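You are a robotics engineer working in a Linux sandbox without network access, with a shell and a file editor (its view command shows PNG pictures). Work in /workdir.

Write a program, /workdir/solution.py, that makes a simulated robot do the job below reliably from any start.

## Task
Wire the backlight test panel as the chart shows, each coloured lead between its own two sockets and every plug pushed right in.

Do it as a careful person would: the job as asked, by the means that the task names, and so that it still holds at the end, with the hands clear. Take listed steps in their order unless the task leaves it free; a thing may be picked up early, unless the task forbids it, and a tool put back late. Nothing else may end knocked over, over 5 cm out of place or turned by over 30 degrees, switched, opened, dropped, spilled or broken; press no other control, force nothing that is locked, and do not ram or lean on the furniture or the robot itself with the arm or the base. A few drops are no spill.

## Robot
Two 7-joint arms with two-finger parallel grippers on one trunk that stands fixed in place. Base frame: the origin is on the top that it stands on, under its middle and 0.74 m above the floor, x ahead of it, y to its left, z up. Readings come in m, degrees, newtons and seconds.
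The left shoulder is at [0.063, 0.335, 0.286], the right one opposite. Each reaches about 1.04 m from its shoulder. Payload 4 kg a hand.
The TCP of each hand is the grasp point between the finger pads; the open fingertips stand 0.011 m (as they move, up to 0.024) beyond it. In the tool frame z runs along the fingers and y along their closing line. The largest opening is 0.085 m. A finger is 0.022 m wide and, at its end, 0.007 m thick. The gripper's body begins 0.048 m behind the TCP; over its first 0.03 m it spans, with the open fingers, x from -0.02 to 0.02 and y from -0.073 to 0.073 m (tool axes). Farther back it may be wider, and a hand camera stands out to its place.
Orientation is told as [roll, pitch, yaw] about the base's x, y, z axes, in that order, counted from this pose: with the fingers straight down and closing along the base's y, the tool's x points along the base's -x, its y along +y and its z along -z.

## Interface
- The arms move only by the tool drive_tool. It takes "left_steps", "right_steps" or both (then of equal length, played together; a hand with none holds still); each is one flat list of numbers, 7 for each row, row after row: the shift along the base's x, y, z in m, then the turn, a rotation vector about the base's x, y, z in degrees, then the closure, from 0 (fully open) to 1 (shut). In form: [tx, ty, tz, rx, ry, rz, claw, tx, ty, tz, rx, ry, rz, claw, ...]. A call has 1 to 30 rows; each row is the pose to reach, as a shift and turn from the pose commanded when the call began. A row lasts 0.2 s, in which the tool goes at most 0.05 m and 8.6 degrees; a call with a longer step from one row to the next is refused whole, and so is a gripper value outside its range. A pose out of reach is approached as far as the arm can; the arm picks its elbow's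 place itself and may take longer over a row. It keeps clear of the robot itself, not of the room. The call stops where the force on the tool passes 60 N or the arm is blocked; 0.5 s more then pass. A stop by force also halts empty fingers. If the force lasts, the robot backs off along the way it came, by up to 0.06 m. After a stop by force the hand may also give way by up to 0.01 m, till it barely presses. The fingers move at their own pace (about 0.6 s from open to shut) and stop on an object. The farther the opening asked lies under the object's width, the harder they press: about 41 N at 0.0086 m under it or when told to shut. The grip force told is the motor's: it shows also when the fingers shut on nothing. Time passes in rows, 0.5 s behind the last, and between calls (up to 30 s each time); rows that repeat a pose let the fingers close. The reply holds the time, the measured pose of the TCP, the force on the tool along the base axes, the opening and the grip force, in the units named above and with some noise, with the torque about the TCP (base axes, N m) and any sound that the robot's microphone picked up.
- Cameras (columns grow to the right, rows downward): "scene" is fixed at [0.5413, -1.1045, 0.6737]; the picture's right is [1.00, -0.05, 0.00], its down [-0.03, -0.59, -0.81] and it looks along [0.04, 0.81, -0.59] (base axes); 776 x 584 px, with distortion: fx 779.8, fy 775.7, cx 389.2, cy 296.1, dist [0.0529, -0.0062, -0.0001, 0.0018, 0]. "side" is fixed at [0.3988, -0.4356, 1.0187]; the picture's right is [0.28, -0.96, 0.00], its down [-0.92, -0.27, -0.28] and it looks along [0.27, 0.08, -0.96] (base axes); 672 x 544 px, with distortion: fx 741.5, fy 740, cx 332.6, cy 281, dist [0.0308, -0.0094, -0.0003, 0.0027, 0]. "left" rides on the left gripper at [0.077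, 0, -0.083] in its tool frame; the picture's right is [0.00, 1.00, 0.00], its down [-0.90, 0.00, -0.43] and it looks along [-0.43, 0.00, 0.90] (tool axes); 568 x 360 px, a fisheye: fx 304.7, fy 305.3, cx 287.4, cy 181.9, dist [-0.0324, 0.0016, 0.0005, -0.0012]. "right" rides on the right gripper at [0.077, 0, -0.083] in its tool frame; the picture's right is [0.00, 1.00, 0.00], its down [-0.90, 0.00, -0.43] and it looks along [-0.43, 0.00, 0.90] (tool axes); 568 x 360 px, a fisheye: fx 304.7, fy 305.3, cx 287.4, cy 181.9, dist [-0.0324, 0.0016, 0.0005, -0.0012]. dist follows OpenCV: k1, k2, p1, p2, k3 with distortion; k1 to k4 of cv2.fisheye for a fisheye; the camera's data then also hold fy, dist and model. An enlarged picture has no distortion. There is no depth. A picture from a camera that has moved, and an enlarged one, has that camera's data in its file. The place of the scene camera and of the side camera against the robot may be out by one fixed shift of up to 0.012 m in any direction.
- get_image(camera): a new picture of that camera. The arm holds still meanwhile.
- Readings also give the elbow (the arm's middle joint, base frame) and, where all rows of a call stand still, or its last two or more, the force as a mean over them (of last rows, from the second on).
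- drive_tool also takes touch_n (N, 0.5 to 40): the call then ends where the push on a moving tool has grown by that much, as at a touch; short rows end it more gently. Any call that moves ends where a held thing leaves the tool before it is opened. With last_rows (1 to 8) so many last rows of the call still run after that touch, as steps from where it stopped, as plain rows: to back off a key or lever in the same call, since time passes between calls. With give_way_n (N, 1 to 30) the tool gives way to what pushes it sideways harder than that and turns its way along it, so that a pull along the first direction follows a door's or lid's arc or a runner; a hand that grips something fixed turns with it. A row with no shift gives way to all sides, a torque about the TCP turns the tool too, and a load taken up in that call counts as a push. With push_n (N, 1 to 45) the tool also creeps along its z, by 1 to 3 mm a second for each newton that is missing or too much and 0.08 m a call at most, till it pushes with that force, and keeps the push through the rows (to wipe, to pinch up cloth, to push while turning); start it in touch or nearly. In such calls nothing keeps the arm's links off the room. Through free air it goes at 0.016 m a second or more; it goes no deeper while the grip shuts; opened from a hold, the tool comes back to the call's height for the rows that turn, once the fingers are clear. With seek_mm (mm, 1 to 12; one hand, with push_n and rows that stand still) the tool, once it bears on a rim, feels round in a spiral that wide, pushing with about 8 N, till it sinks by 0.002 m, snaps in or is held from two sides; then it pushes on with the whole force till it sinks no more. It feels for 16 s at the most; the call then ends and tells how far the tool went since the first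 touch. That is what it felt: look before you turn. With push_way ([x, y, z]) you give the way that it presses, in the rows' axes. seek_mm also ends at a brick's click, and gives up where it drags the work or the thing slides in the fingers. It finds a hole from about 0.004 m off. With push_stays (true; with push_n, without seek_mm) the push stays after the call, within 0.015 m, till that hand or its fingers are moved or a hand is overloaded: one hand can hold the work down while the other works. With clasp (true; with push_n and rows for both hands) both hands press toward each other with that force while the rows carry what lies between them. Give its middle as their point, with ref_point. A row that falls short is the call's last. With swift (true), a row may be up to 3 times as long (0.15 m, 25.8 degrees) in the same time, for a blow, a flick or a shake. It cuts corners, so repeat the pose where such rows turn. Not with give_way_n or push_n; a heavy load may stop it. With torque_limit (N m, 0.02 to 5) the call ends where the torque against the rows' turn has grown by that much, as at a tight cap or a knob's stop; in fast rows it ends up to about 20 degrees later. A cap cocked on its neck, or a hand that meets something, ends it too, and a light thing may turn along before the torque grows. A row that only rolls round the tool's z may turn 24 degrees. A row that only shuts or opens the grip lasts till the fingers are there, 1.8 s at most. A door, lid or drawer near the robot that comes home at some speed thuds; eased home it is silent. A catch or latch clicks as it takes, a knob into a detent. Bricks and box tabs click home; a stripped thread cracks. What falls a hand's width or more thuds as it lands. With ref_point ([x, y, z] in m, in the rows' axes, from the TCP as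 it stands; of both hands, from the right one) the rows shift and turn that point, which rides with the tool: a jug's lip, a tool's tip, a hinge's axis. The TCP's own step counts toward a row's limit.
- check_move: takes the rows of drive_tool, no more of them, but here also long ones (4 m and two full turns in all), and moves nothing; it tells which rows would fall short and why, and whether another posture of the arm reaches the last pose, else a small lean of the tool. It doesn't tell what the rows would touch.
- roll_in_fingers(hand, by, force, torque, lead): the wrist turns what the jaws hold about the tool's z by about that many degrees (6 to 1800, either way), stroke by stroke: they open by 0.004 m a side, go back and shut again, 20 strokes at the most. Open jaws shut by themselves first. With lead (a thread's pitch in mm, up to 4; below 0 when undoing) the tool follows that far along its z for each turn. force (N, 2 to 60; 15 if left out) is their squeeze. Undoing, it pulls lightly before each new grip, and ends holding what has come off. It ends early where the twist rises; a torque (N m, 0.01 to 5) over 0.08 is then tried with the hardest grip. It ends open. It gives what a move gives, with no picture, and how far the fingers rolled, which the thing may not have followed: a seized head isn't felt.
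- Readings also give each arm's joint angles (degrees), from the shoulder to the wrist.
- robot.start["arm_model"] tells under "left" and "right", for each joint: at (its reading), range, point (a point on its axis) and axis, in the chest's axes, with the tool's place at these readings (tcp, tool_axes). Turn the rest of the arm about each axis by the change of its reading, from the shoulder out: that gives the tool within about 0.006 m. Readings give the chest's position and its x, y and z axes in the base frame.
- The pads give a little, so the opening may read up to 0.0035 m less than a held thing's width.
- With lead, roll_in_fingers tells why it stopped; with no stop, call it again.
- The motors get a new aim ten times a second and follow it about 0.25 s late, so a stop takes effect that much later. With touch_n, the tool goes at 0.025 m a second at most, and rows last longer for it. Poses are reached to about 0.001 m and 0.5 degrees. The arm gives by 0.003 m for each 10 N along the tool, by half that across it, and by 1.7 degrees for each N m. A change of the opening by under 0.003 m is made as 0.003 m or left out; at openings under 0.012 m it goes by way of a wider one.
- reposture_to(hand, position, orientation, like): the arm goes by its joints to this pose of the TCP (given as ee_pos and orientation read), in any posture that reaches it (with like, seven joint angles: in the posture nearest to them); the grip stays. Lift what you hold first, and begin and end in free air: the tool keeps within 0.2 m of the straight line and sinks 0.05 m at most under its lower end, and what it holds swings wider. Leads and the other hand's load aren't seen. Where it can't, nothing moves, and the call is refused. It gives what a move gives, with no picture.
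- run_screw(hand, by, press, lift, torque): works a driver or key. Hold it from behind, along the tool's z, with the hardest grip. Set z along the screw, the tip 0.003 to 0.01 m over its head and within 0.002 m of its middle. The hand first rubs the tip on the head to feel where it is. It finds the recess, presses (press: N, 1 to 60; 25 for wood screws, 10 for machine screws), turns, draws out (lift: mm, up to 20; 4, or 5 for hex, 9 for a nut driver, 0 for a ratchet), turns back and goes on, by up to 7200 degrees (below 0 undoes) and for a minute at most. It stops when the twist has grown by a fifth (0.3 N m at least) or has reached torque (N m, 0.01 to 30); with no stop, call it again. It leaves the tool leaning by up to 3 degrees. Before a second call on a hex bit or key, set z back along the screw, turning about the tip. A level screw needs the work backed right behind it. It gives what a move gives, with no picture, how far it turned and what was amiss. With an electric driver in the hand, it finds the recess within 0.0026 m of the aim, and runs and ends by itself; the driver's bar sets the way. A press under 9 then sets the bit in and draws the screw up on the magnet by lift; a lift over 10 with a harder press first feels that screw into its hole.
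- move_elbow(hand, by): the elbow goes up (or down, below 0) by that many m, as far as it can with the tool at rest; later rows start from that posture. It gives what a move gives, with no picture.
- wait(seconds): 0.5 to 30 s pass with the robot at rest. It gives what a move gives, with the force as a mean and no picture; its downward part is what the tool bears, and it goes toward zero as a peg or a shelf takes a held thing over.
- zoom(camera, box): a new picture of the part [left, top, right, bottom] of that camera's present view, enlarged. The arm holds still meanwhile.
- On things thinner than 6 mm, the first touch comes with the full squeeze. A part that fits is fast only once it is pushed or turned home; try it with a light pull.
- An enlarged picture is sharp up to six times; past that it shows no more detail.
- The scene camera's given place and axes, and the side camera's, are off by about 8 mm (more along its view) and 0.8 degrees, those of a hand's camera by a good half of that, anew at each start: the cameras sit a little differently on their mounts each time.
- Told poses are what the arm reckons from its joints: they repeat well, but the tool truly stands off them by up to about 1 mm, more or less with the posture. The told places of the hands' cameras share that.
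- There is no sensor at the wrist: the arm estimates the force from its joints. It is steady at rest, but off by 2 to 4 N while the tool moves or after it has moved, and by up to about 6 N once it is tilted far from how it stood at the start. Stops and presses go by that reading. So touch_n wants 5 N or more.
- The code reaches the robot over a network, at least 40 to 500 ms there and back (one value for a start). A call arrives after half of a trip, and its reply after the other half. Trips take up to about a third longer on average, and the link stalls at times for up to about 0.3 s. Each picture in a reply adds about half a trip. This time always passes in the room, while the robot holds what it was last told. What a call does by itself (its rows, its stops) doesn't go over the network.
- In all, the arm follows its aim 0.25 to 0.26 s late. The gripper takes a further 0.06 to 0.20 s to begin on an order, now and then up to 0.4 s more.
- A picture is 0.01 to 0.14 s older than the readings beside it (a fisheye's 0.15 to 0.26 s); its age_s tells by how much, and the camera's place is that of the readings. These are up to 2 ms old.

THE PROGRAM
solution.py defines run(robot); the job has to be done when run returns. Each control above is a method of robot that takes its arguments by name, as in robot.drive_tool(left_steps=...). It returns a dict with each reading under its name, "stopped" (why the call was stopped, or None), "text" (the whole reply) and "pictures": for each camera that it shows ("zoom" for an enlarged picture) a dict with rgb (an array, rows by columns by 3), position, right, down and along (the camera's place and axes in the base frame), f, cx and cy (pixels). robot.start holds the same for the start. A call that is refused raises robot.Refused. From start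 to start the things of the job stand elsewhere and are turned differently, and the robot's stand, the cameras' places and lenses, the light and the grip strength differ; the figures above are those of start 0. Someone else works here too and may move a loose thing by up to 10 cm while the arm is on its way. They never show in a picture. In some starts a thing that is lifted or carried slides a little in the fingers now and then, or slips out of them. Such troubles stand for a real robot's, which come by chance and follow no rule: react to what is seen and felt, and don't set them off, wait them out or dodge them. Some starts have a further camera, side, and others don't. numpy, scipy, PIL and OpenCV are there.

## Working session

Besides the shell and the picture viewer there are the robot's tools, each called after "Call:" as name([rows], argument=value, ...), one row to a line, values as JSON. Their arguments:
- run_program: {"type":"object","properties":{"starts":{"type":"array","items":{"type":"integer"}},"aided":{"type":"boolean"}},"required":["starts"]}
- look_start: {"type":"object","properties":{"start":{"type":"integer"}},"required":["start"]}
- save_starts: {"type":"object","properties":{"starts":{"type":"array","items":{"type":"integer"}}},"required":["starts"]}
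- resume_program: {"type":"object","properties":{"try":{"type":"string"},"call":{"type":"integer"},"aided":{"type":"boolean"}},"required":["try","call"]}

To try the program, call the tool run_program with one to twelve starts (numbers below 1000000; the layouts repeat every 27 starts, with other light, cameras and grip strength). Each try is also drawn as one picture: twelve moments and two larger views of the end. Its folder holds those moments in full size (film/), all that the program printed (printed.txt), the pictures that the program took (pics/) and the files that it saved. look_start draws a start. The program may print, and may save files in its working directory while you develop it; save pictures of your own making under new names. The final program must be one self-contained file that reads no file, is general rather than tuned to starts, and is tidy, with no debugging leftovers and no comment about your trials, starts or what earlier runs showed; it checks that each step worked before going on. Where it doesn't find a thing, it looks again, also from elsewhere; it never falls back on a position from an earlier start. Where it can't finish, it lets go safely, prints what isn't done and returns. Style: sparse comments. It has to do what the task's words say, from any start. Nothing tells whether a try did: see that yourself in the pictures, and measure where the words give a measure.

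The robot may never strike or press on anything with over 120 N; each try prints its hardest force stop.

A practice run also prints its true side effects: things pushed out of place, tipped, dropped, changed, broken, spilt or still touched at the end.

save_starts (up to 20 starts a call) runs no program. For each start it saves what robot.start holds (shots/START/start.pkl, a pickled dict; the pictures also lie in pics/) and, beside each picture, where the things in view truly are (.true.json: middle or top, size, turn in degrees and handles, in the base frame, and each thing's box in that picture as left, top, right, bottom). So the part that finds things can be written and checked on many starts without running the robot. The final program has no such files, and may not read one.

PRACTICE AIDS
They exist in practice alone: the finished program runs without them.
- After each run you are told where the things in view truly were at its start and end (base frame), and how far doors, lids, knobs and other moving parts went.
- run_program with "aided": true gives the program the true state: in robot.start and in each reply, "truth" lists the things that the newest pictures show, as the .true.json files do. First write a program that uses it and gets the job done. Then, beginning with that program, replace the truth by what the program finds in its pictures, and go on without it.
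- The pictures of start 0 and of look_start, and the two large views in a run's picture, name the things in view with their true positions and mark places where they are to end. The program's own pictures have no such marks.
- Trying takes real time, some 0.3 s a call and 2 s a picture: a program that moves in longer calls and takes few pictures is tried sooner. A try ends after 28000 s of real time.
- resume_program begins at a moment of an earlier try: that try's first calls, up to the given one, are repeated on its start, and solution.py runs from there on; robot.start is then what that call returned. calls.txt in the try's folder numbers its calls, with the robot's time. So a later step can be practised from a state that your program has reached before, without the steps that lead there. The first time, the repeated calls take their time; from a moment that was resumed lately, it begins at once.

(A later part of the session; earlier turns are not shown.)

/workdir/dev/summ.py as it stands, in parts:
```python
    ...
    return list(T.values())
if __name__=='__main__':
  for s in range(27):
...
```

View /workdir/out/m0.jpg

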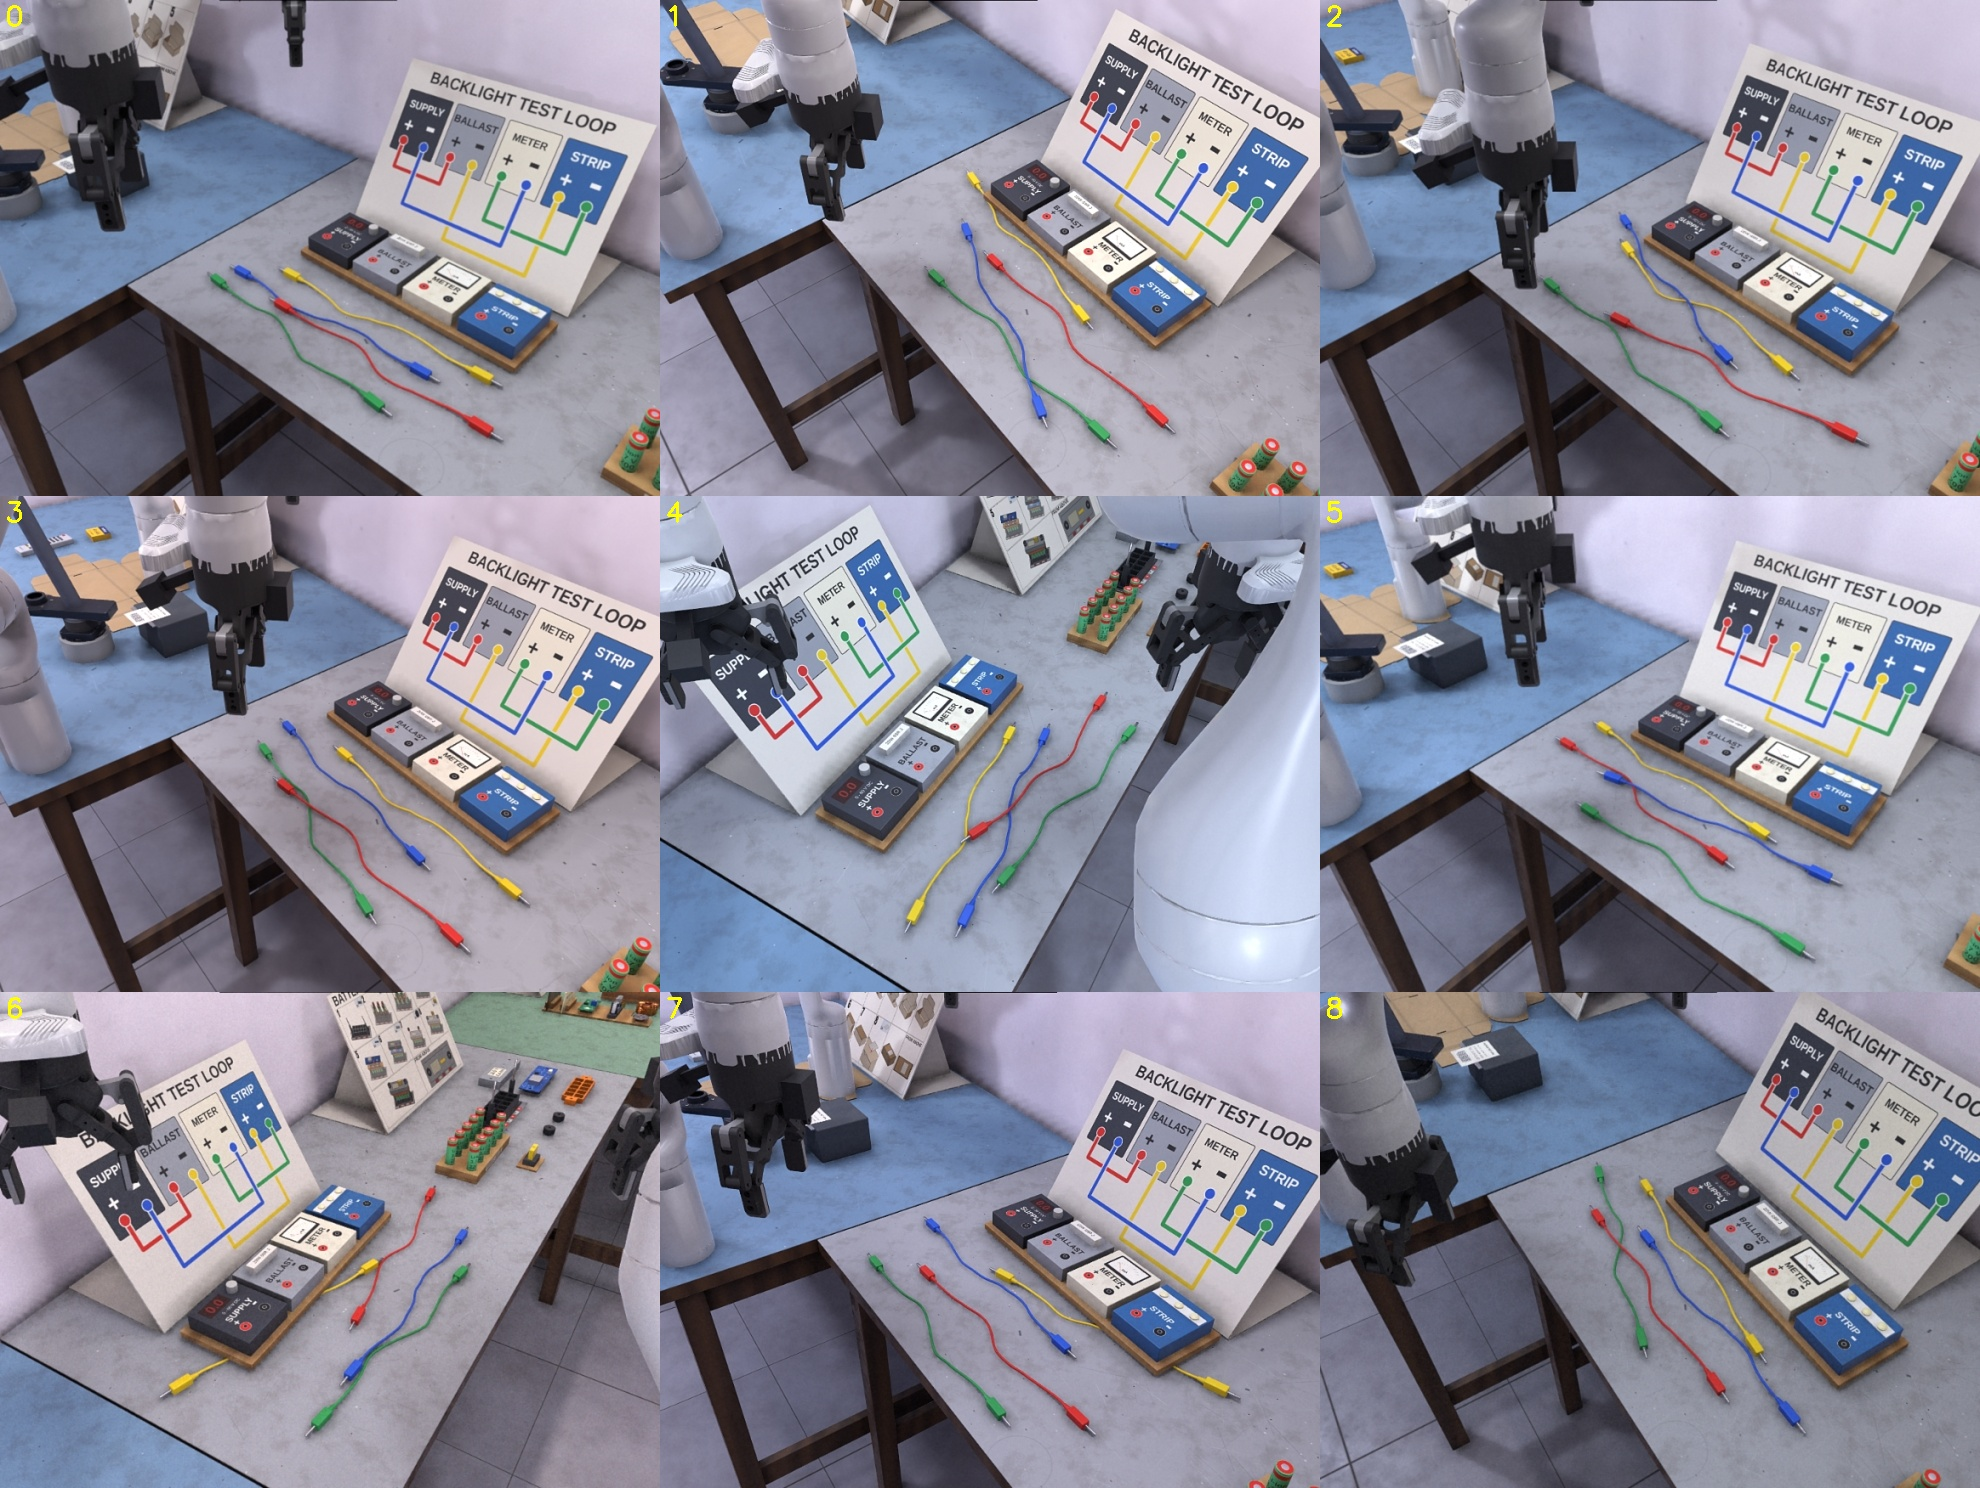

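View /workdir/out/m1.jpg

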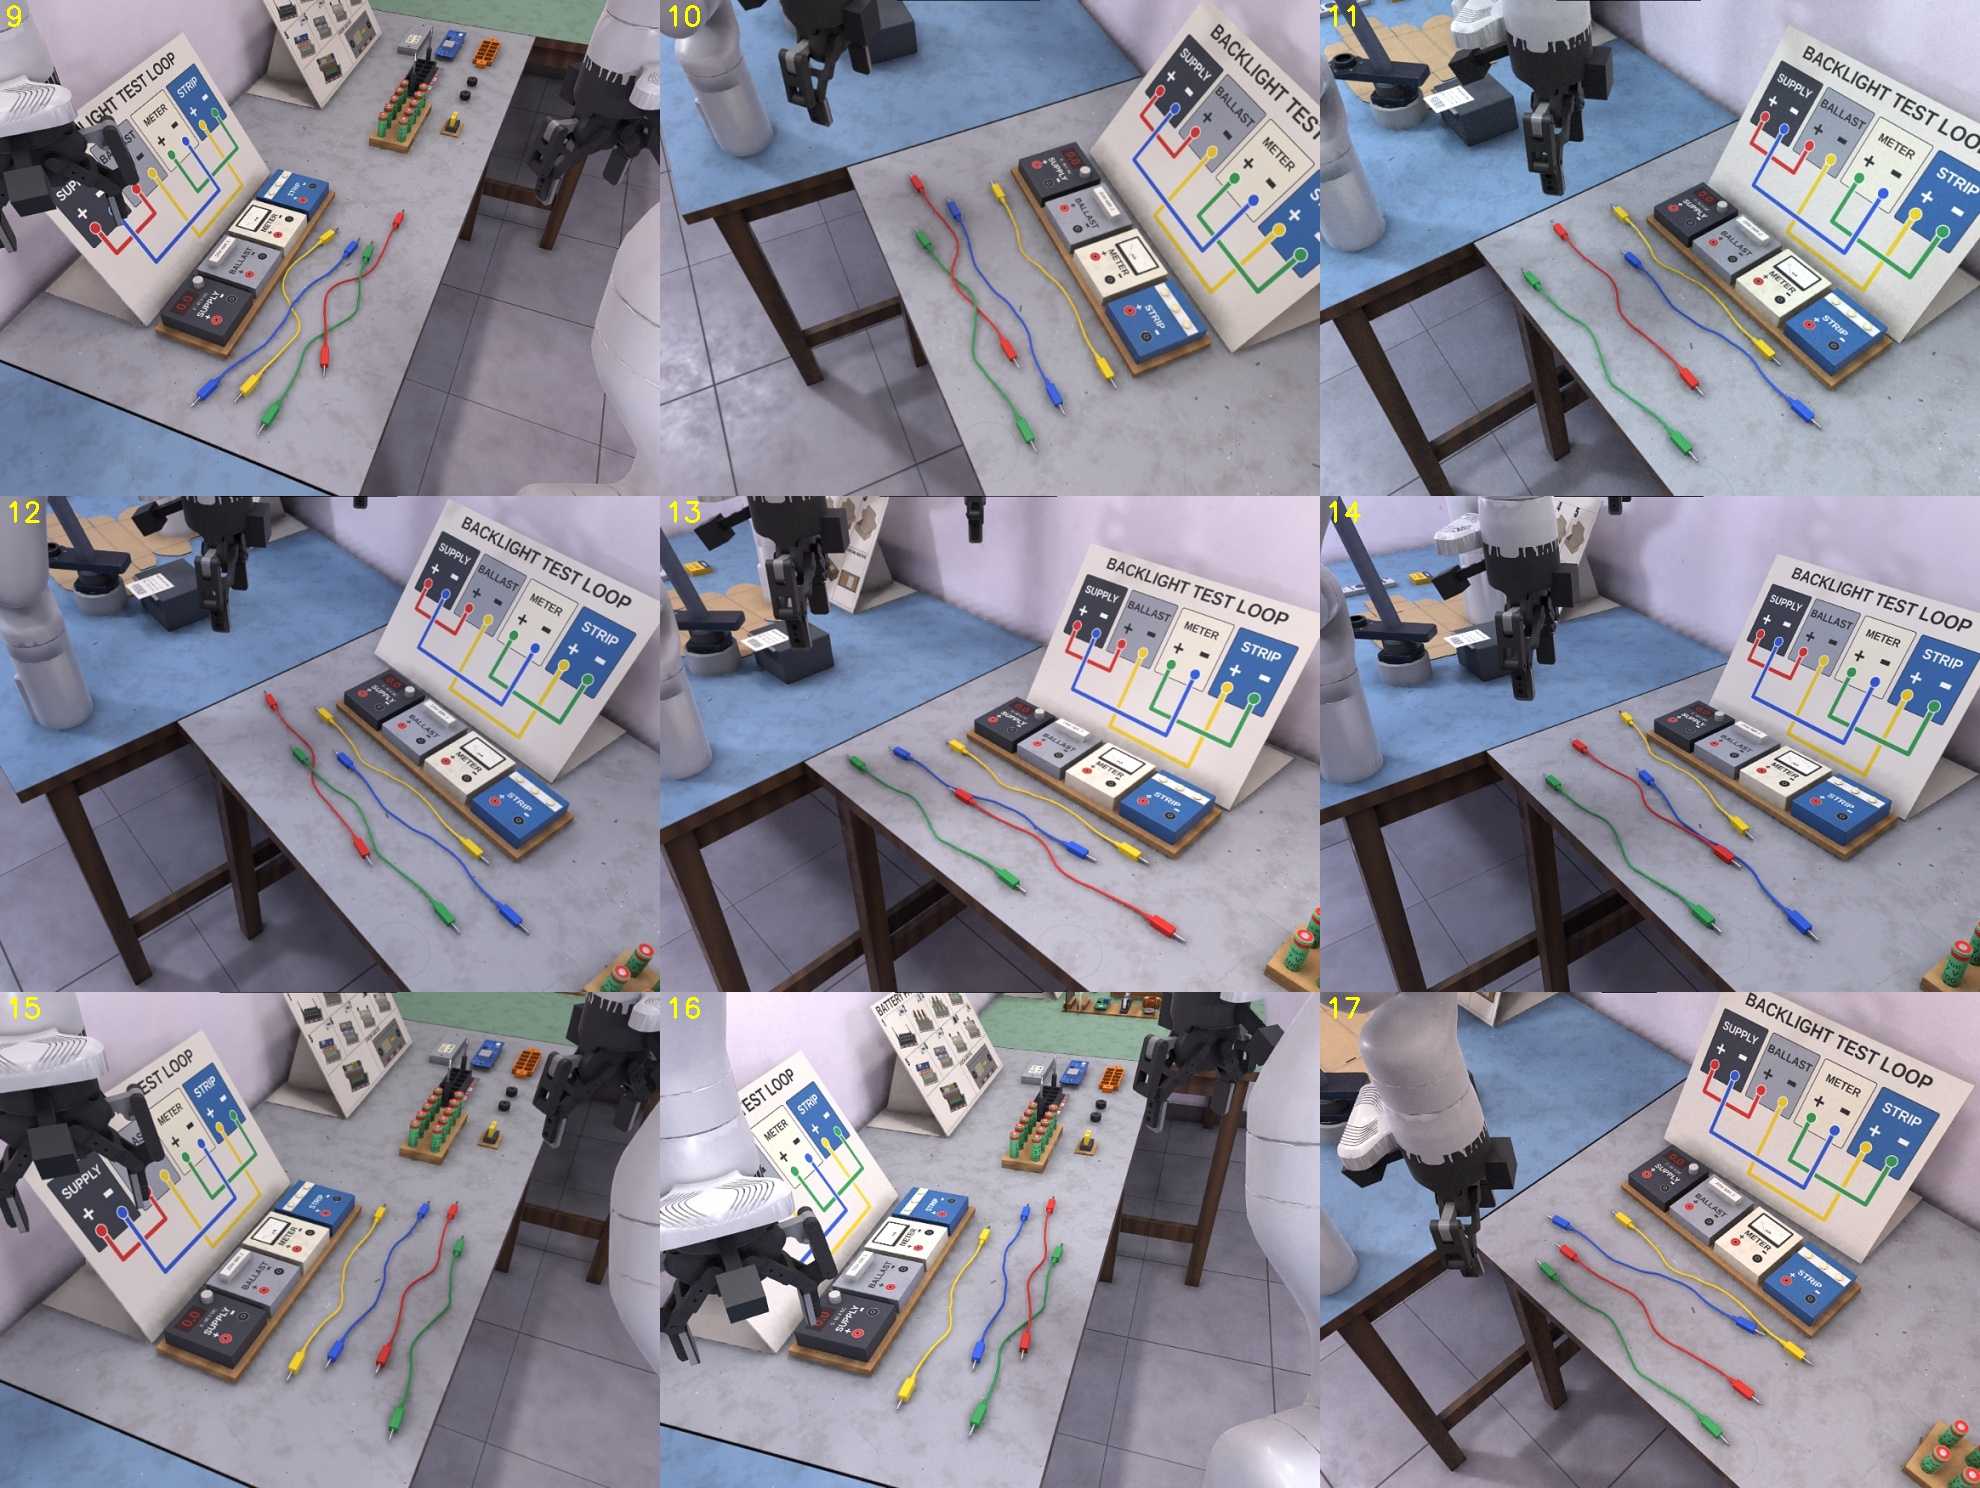

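View /workdir/out/m2.jpg

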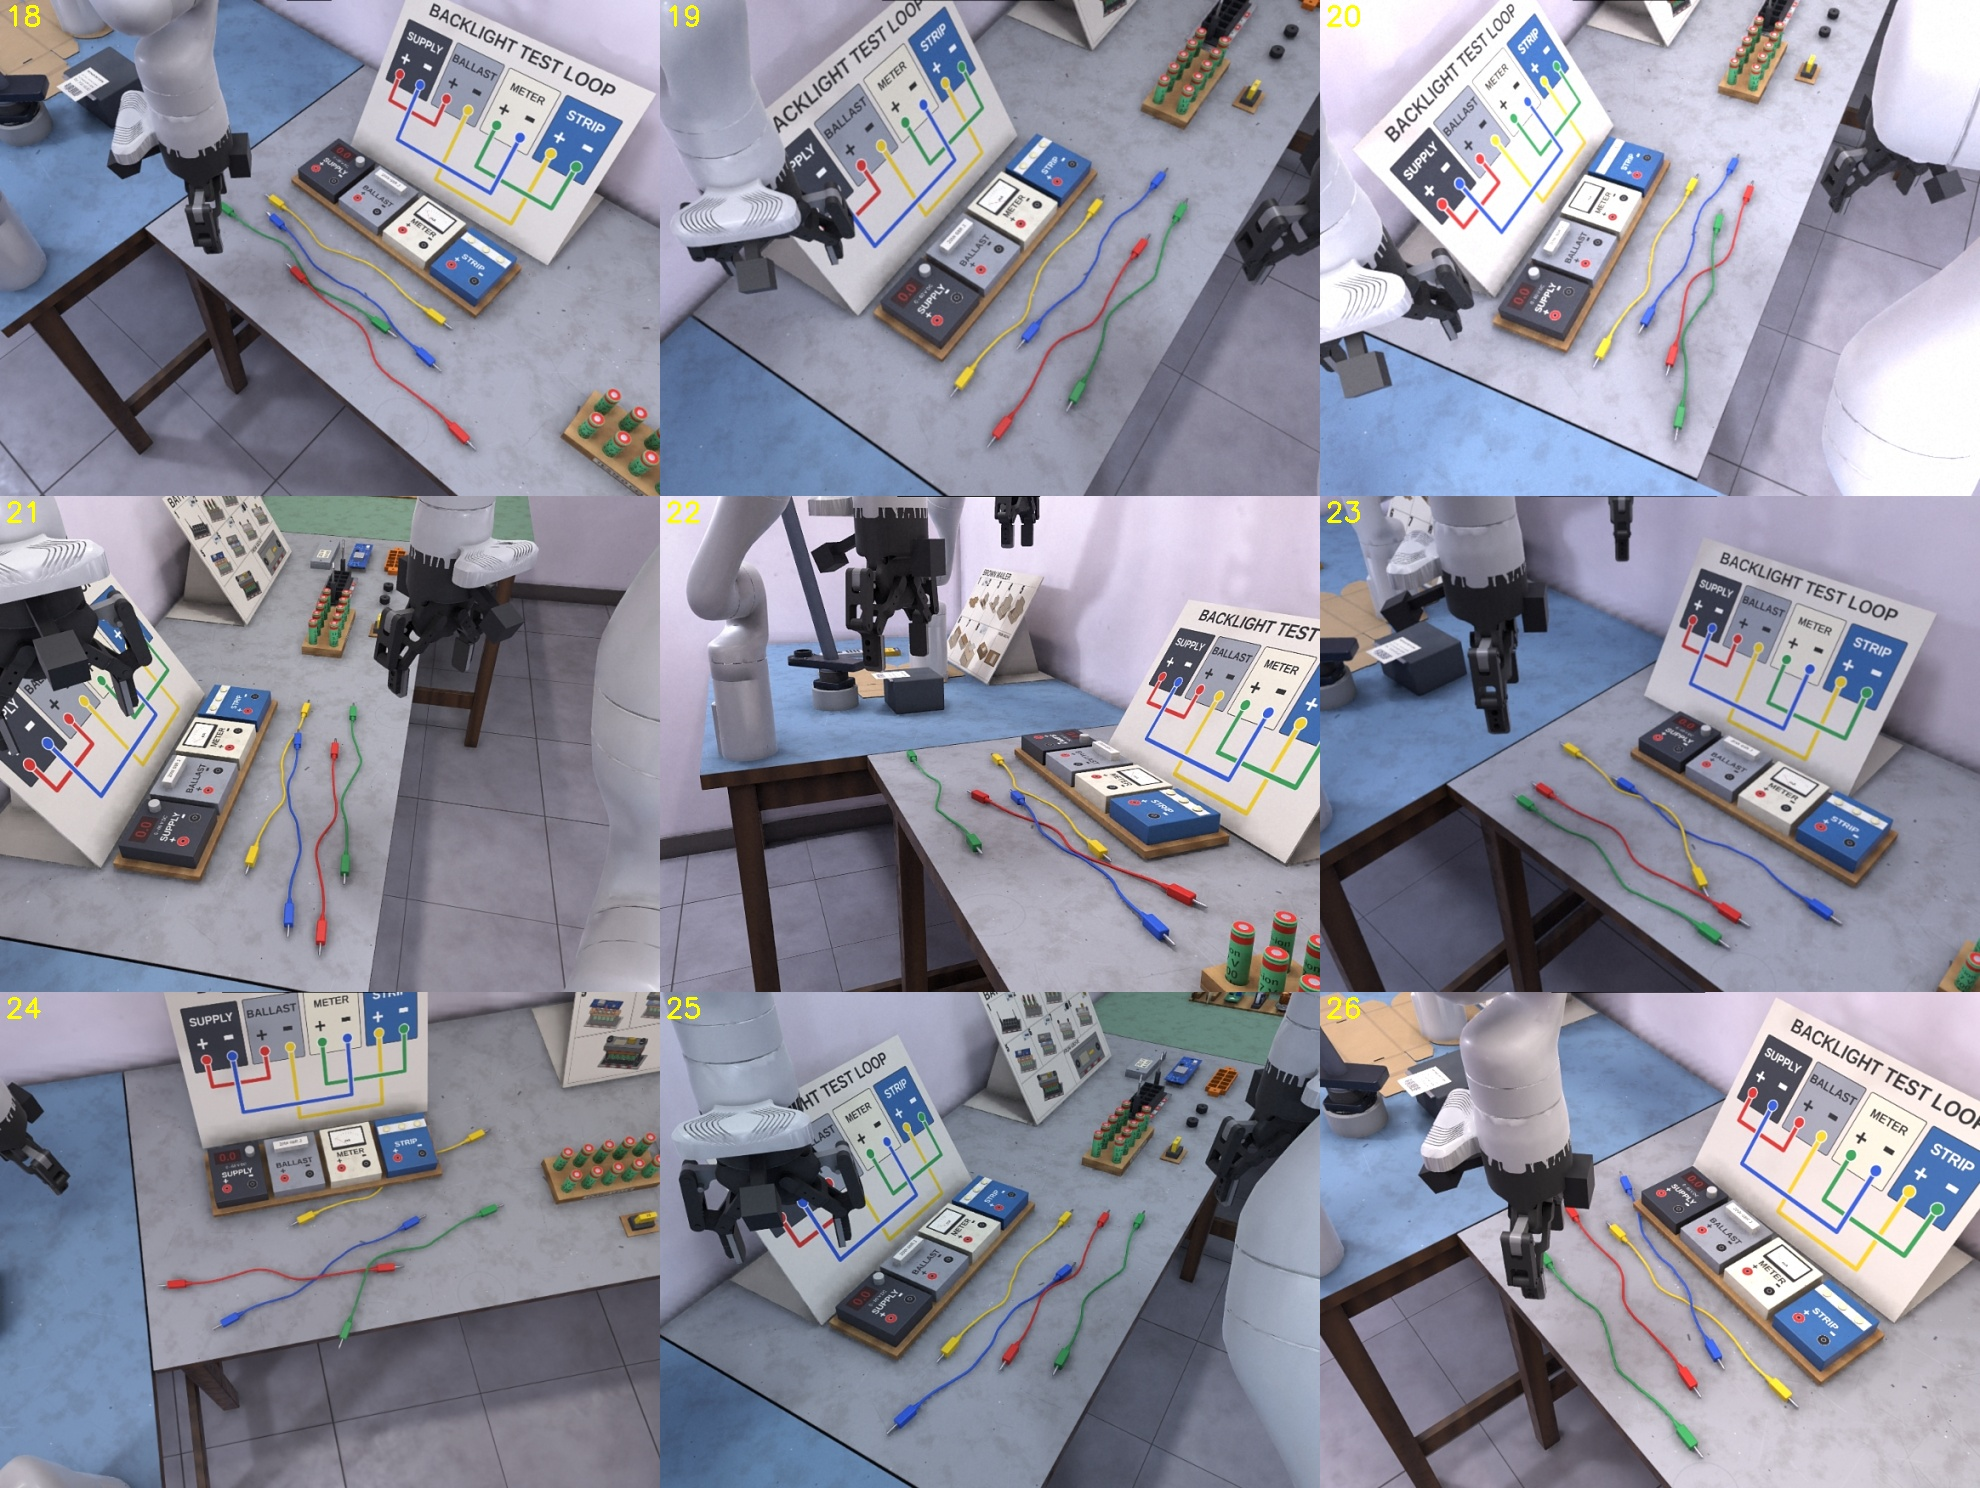

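```bash
cd /workdir; cat > dev/base.py <<'E'
import pickle
import numpy as np, cv2
from scipy.spatial.transform import Rotation as Rot
R0=np.diag([-1.,1.,-1.]); UP=np.array([0,0,1.])
def unit(v):
    v=np.asarray(v,float); return v/np.linalg.norm(v)
def frame(z,x):
    z=unit(z); x=unit(np.asarray(x,float)-np.dot(x,z)*z); return np.column_stack([x,np.cross(z,x),z])
def hd(deg): return np.array([np.cos(np.radians(deg)),np.sin(np.radians(deg)),0])
class B:
    def __init__(s,robot):
        s.r=robot; s.last=robot.start; s.claw={h:(1. if s.last[h+'_grasp_force']>10 else 1-s.last[h+'_opening']/0.0853) for h in('left','right')}; s.log=[]
        for h in s.claw: s.claw[h]=float(np.clip(s.claw[h],0,1))
    def call(s,name,tag='',**k):
        r=getattr(s.r,name)(**k)
        if 'right_ee_pos' in r: s.last=r
        s.log.append((name,tag,k,r)); return r
    def pose(s,h):
        return np.array(s.last[h+'_ee_pos']),Rot.from_euler('xyz',s.last[h+'_orientation'],degrees=True).as_matrix()@R0
    def rows(s,h,p,R,claw,v,w):
        p0,Ra=s.pose(h); d=np.asarray(p)-p0; rv=Rot.from_matrix(R@Ra.T).as_rotvec(degrees=True)
        n=int(max(1,np.ceil(np.linalg.norm(d)/v),np.ceil(np.linalg.norm(rv)/w)))
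        return [[*(d*i/n),*(rv*i/n),claw] for i in range(1,n+1)]
    def move(s,h,p=None,R=None,claw=None,v=0.04,w=8,**k):
        p0,Ra=s.pose(h); p=p0 if p is None else p; R=Ra if R is None else R
        if claw is not None: s.claw[h]=claw
        while True:
            rows=s.rows(h,p,R,s.claw[h],v,w)
            r=s.call('drive_tool',**{h+'_steps':[float(x) for q in rows[:30] for x in q]},**k)
            if len(rows)<=30 or r['stopped']: break
        print('move',h,np.round(p,4),'->',r[h+'_ee_pos'],r[h+'_orientation'],'F',r[h+'_contact_force'],'op',r[h+'_opening'],'J',r[h+'_joint angles'],r['stopped'],'t',r['t'])
        return r
    def save(s): pickle.dump(s.log,open('log.pkl','wb'))
E
cat > dev/e1.py <<'E'
def run(robot):
    b=B(robot)
    try:
        print(robot.start.get('truth'))
        front=hd(-136); row=hd(-46)
        c=np.array([0.726,-0.301,0])
        R=frame(-UP*np.cos(0.2)+front*np.sin(0.2)*0,front)
        r=b.move('right',c+front*0.05+UP*0.17,R); print(r['text']); print(list(r), list(r['pictures']))
        r=b.call('get_image',camera='right'); print(r['text'],list(r))
        r=b.call('zoom',camera='right',box=[142,90,426,270]); print(r['text'],list(r)); print({k:(v if k!='rgb' else v.shape) for k,v in r['pictures']['zoom'].items()})
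        r=b.call('zoom',camera='right',box=[200,90,300,190]); print({k:(v if k!='rgb' else v.shape) for k,v in r['pictures']['zoom'].items()})
        r=b.call('zoom',camera='right',box=[20,60,548,260]); print({k:(v if k!='rgb' else v.shape) for k,v in r['pictures']['zoom'].items()})
        r=b.move('right',[0.6,-0.55,0.12],R0,claw=0.8)
        r=b.call('get_image',camera='scene')
        r=b.call('zoom',camera='scene',box=[200,0,620,420])
        r=b.call('get_image',camera='right')
        r=b.call('zoom',camera='right',box=[240,130,360,250])
        r=b.call('check_move',right_steps=[0,0,0,0,0,-90,0]); print(r['text'],list(r))
    finally: b.save()
E
cat dev/base.py dev/e1.py > solution.py
```

```text
(no output)
```

Call:
run_program(starts=[0], aided=true)

```text
start 0: the program ran to its end; ended at 9 s after 11 calls; force stops 0; side effects: none; picture: runs/003_start0/film.png
truly, at the start (base frame, m): red patch lead middle [0.633, -0.456, 0.003]; red banana plug middle [0.506, -0.33, 0.006], turned 121.0 degrees; red banana plug middle [0.759, -0.582, 0.006], turned 126.0 degrees; yellow patch lead middle [0.651, -0.374, 0.003]; yellow banana plug middle [0.521, -0.252, 0.006], turned 155.0 degrees; yellow banana plug middle [0.781, -0.496, 0.006], turned 162.0 degrees; green patch lead middle [0.516, -0.398, 0.003]; green banana plug middle [0.402, -0.261, 0.006], turned 116.0 degrees; green banana plug middle [0.63, -0.536, 0.006], turned 111.0 degrees; blue patch lead middle [0.57, -0.362, 0.003]; blue banana plug middle [0.44, -0.24, 0.006], turned 161.0 degrees; blue banana plug middle [0.7, -0.484, 0.006], turned 169.0 degrees; wiring chart middle [0.857, -0.166, 0.133], turned -46.0 degrees; backlight test panel middle [0.726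, -0.301, 0.028], turned -46.0 degrees
truly, at the end (base frame, m): red patch lead middle [0.633, -0.456, 0.003]; red banana plug middle [0.506, -0.33, 0.006], turned 121.0 degrees; red banana plug middle [0.759, -0.582, 0.006], turned 126.0 degrees; yellow patch lead middle [0.651, -0.374, 0.003]; yellow banana plug middle [0.521, -0.252, 0.006], turned 155.0 degrees; yellow banana plug middle [0.781, -0.496, 0.006], turned 162.0 degrees; green patch lead middle [0.516, -0.398, 0.003]; green banana plug middle [0.402, -0.261, 0.006], turned 116.0 degrees; green banana plug middle [0.63, -0.536, 0.006], turned 111.0 degrees; blue patch lead middle [0.57, -0.362, 0.003]; blue banana plug middle [0.44, -0.24, 0.006], turned 161.0 degrees; blue banana plug middle [0.7, -0.484, 0.006], turned 169.0 degrees; backlight test panel middle [0.726, -0.301, 0.028], turned -46.0 degrees; green lithium cell middle [0.906, -0.654, 0.038], turned -70.0 degrees; green lithium cell middle [0.937, -0.623, 0.038], turned -33.0 degrees; green lithium cell middle [0.931, -0.68, 0.038], turned -46.0 degrees
[0.0, -0.1, 0.0]
left_contact_force: [-0.1, -0.1, -0.2]
left_ft_torque: [0.05, 0.0, 0.01]
left_opening: 0.0853
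left_grasp_force: 0.0
left_joint angles: [27.8, 42.1, -18.0, 48.6, 12.0, 90.6, 138.8]
left_elbow: [0.311, 0.2041, 0.5991]
right_ee_pos: [0.6897, -0.3365, 0.171]
right_orientation: [0.0, -0.2, 44.0]
right_contact_force: [-0.3, 0.5, 0.0]
right_ft_torque: [-0.1, -0.14, 0.13]
right_opening: 0.0853
right_grasp_force: 0.1
right_joint angles: [3.3, 50.2, 10.1, 53.7, -8.1, 76.4, -130.9]
right_elbow: [0.3839, -0.317, 0.5542]
right joints allow a turn about the tool's z of: [50.0, -330.0]
chest position: [0.0001, 0.0002, 0.2857]
chest axes: [[1.0, 0.0, 0.0], [0.0, 1.0, 0.0], [0.0, 0.0, 1.0]]
['stopped', 'text', 't', 'left_ee_pos', 'left_orientation', 'left_contact_force', 'left_ft_torque', 'left_opening', 'left_grasp_force', 'left_joint angles', 'left_elbow', 'right_ee_pos', 'right_orientation', 'right_contact_force', 'right_ft_torque', 'right_opening', 'right_grasp_force', 'right_joint angles', 'right_elbow', "right joints allow a turn about the tool's z of", 'chest position', 'chest axes', 'truth', 'pictures'] []
taken ['stopped', 'text', 'taken', 'truth', 'pictures']
1.77 times; it has an f, cx and cy of its own ['stopped', 'text', '1.77 times; it has an f, cx and cy of its own', 'truth', 'pictures']
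{'position': array([ 0.6343, -0.3902,  0.2532]), 'right': array([-0.6942,  0.7199, -0.0016]), 'down': array([0.6482, 0.626 , 0.4336]), 'along': array([ 0.313 ,  0.3   , -0.9011]), 'f': 538.7, 'cx': 292.0, 'cy': 288.0, 'age_s': 0.172, 'rgb': (568, 568, 3)}
{'position': array([ 0.6343, -0.3902,  0.2531]), 'right': array([-0.6942,  0.7198, -0.0015]), 'down': array([0.6482, 0.626 , 0.4335]), 'along': array([ 0.313 ,  0.3   , -0.9012]), 'f': 1625.8, 'cx': 498.0, 'cy': 523.1, 'age_s': 0.184, 'rgb': (568, 568, 3)}
{'position': array([ 0.6342, -0.3902,  0.2531]), 'right': array([-0.6942,  0.7198, -0.0015]), 'down': array([0.6483, 0.626 , 0.4335]), 'along': array([ 0.3129,  0.3   , -0.9012]), 'f': 207.9, 'cx': 291.3, 'cy': 310.2, 'age_s': 0.163, 'rgb': (568, 568, 3)}
move right [ 0.6  -0.55  0.12] -> [0.6004, -0.5486, 0.1189] [0.0, 0.1, 0.0] F [-1.0, -1.2, 1.1] op 0.0176 J [-12.2, 47.2, 19.5, 71.8, -15.9, 63.7, -147.0] None t 7.5
right hand would fall short: row 1 (row 1: joint 7 at its end (1 is at the shoulder); short by 0.0 m and 30.0 degrees; another posture of the arm reaches the last pose) ['stopped', 'text', 'right hand would fall short', 'truth', 'pictures']
```

```bash
cd /workdir; ls runs runs/003_start0 runs/003_start0/pics runs/003_start0/film; cat runs/003_start0/calls.txt | cut -c1-200; cat > dev/mont.py <<'E'
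import sys,cv2,numpy as np
def mont(ims,out,cols=3,W=568,labels=None):
    t=[]
    for i,im in enumerate(ims):
        s=W/max(im.shape[:2]); im=cv2.resize(im,None,fx=s,fy=s,interpolation=cv2.INTER_AREA if s<1 else cv2.INTER_LINEAR); t.append(im)
    H=max(i.shape[0] for i in t); o=np.zeros((H*((len(t)+cols-1)//cols),W*min(cols,len(t)),3),np.uint8)
    for i,im in enumerate(t):
        y,x=i//cols*H,i%cols*W; o[y:y+im.shape[0],x:x+im.shape[1]]=im
        if labels: cv2.putText(o,str(labels[i]),(x+3,y+14),0,0.5,(0,255,255),1)
    cv2.imwrite(out,o)
if __name__=='__main__':
    fs=sys.argv[4:]; mont([cv2.imread(f) for f in fs],sys.argv[1],int(sys.argv[2]),int(sys.argv[3]),[f.split('/')[-1] for f in fs])
E
python3 dev/mont.py out/a.jpg 3 520 $(ls runs/003_start0/pics/*.png | grep -v 000_ | sed -n '2,4p;6,8p')
```

```text
runs:
003_start0

runs/003_start0:
calls.txt
film
film.png
log.pkl
pics
printed.txt
solution.py

runs/003_start0/film:
00_0s.png
01_0s.png
02_7s.png
03_7s.png
04_7s.png
05_7s.png
06_8s.png
07_8s.png
08_8s.png
09_8s.png
10_9s.png
11_9s.png

runs/003_start0/pics:
000_left.json
000_left.png
000_right.json
000_right.png
000_scene.json
000_scene.png
000_side.json
000_side.png
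002_right.json
002_right.png
003_zoom.json
003_zoom.png
004_zoom.json
004_zoom.png
005_zoom.json
005_zoom.png
008_scene.json
008_scene.png
009_zoom.json
009_zoom.png
010_right.json
010_right.png
011_zoom.json
011_zoom.png
1 3.6 s drive_tool
2 3.8 s get_image
3 4.1 s zoom
4 4.3 s zoom
5 4.6 s zoom
6 7.5 s drive_tool
7 7.6 s get_image
8 8.0 s zoom
9 8.2 s get_image
10 8.5 s zoom
11 8.8 s check_move
```

View /workdir/out/a.jpg

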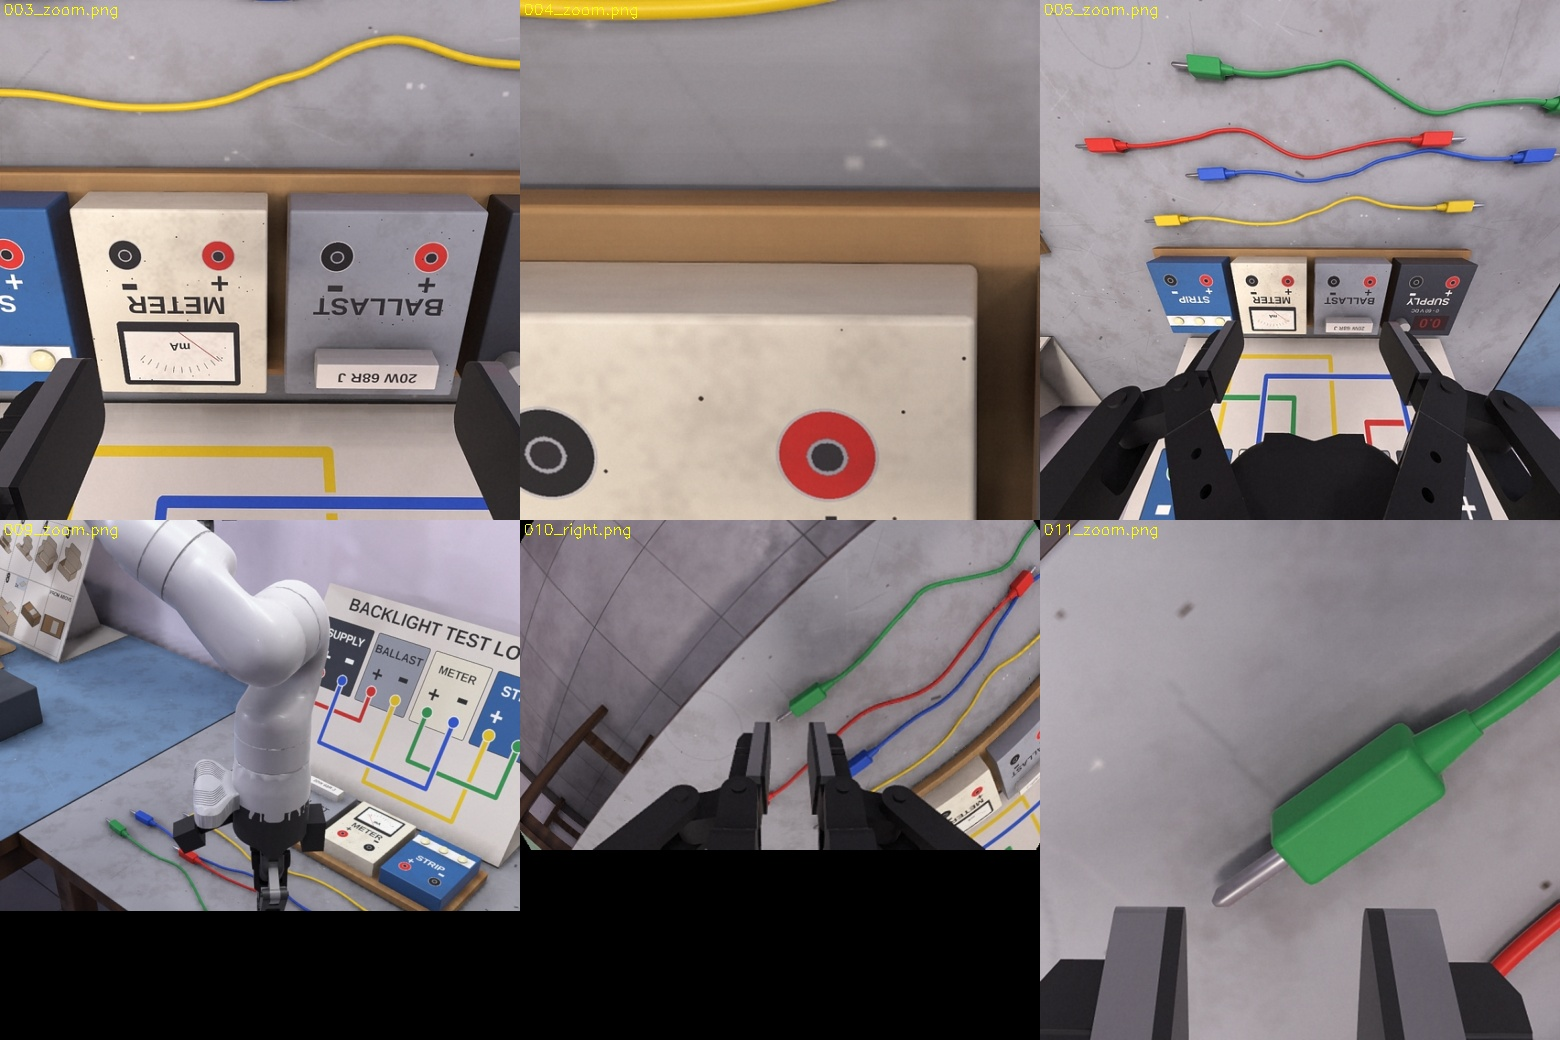

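```bash
cd /workdir
cat > dev/t1.py <<'E'
import pickle,numpy as np,cv2,sys
sys.path.insert(0,'dev')
from base import *
L=pickle.load(open('runs/003_start0/log.pkl','rb'))
def proj(p,X):
    d=X-p['position']; z=d@p['along']; return np.stack([p['cx']+p['f']*(d@p['right'])/z,p['cy']+p['f']*(d@p['down'])/z],-1)
def rect(p,o,ex,ey,W,H,s):
    u,v=np.meshgrid(np.arange(W)-W/2,np.arange(H)-H/2); X=o+u[...,None]*s*ex+v[...,None]*s*ey
    m=proj(p,X).astype(np.float32); return cv2.remap(p['rgb'][:,:,::-1],m[...,0],m[...,1],cv2.INTER_LINEAR)
def hit(p,u,v,z):
    d=p['along']+(u-p['cx'])/p['f']*p['right']+(v-p['cy'])/p['f']*p['down']; return p['position']+d*(z-p['position'][2])/d[2]
c=np.array([0.726,-0.301,0]); ex=hd(-46); ey=hd(-136)
p=L[2][3]['pictures']['zoom']; k=568/520
for z in(0.04,0.044,0.048):
    print(z,[np.round([(hit(p,u*k,v*k,z)-c)@ex,(hit(p,u*k,v*k,z)-c)@ey],4) for u,v in[(124.5,255),(218,256),(337,257),(431,258)]])
p=L[9][3]['pictures']['zoom']
for n,(u,v,z) in dict(tip=(175,383,.006),bf1=(232,300,.012),bf2=(270,365,.012),bb1=(367,217,.012),bb2=(406,272,.012),boot=(438,201,.006),pw1=(180,366,.006),pw2=(192,384,.006),c1=(480,153,.002),c2=(494,173,.002)).items(): print(n,hit(p,u*k,v*k,z).round(4))
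for i in(0,5,8): print(L[i][3]['truth'] and [t['name'] for t in (L[i][3]['truth']['things'] if isinstance(L[i][3]['truth'],dict) else L[i][3]['truth'])])
print(L[8][3]['truth'][:3] if isinstance(L[8][3]['truth'],list) else L[8][3]['truth'])
E
python3 dev/t1.py; python3 - <<'E'
import pickle,cv2
d=pickle.load(open('/workdir/shots/22/start.pkl','rb'));print(d['right_ee_pos'])
E
```

```text
0.04 [array([0.0688, 0.0299]), array([0.0243, 0.0294]), array([-0.0324,  0.0289]), array([-0.0772,  0.0283])]
0.044 [array([0.0675, 0.0318]), array([0.0239, 0.0312]), array([-0.0317,  0.0307]), array([-0.0757,  0.0302])]
0.048 [array([0.0663, 0.0336]), array([0.0234, 0.0331]), array([-0.0311,  0.0326]), array([-0.0743,  0.0321])]
tip [ 0.6486 -0.5543  0.006 ]
bf1 [ 0.6282 -0.5442  0.012 ]
bf2 [ 0.6411 -0.5375  0.012 ]
bb1 [ 0.6126 -0.5222  0.012 ]
bb2 [ 0.6229 -0.5151  0.012 ]
boot [ 0.6125 -0.5095  0.006 ]
pw1 [ 0.645  -0.5533  0.006 ]
pw2 [ 0.6488 -0.5512  0.006 ]
c1 [ 0.6054 -0.5023  0.002 ]
c2 [ 0.6091 -0.4996  0.002 ]
['red patch lead', 'red banana plug', 'red banana plug', 'yellow patch lead', 'yellow banana plug', 'yellow banana plug', 'green patch lead', 'green banana plug', 'green banana plug', 'blue patch lead', 'blue banana plug', 'blue banana plug', 'backlight test panel', 'wiring chart', 'green lithium cell', 'green lithium cell']
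['red patch lead', 'red banana plug', 'red banana plug', 'yellow patch lead', 'yellow banana plug', 'yellow banana plug', 'green patch lead', 'green banana plug', 'green banana plug', 'blue patch lead', 'blue banana plug', 'blue banana plug', 'backlight test panel', 'green lithium cell', 'green lithium cell', 'green lithium cell']
['red patch lead', 'red banana plug', 'red banana plug', 'yellow patch lead', 'yellow banana plug', 'yellow banana plug', 'green patch lead', 'green banana plug', 'green banana plug', 'blue patch lead', 'blue banana plug', 'blue banana plug', 'backlight test panel', 'green lithium cell', 'green lithium cell', 'green lithium cell']
[{'name': 'red patch lead', 'centre': [0.633, -0.456, 0.003], 'corners': [[0.74, -0.564, 0.006], [0.74, -0.564, 0.006], [0.525, -0.348, 0.006], [0.525, -0.348, 0.006]], 'top_z': 0.006}, {'name': 'red banana plug', 'centre': [0.506, -0.33, 0.006], 'size': [0.012, 0.012, 0.057], 'yaw': 121.0, 'tilt': 90, 'foot_top_z': [0.0, 0.012]}, {'name': 'red banana plug', 'centre': [0.759, -0.582, 0.006], 'size': [0.012, 0.012, 0.057], 'yaw': 126.0, 'tilt': 90, 'foot_top_z': [0.0, 0.012]}]
[0.5228, -0.5574, 0.2558]
```

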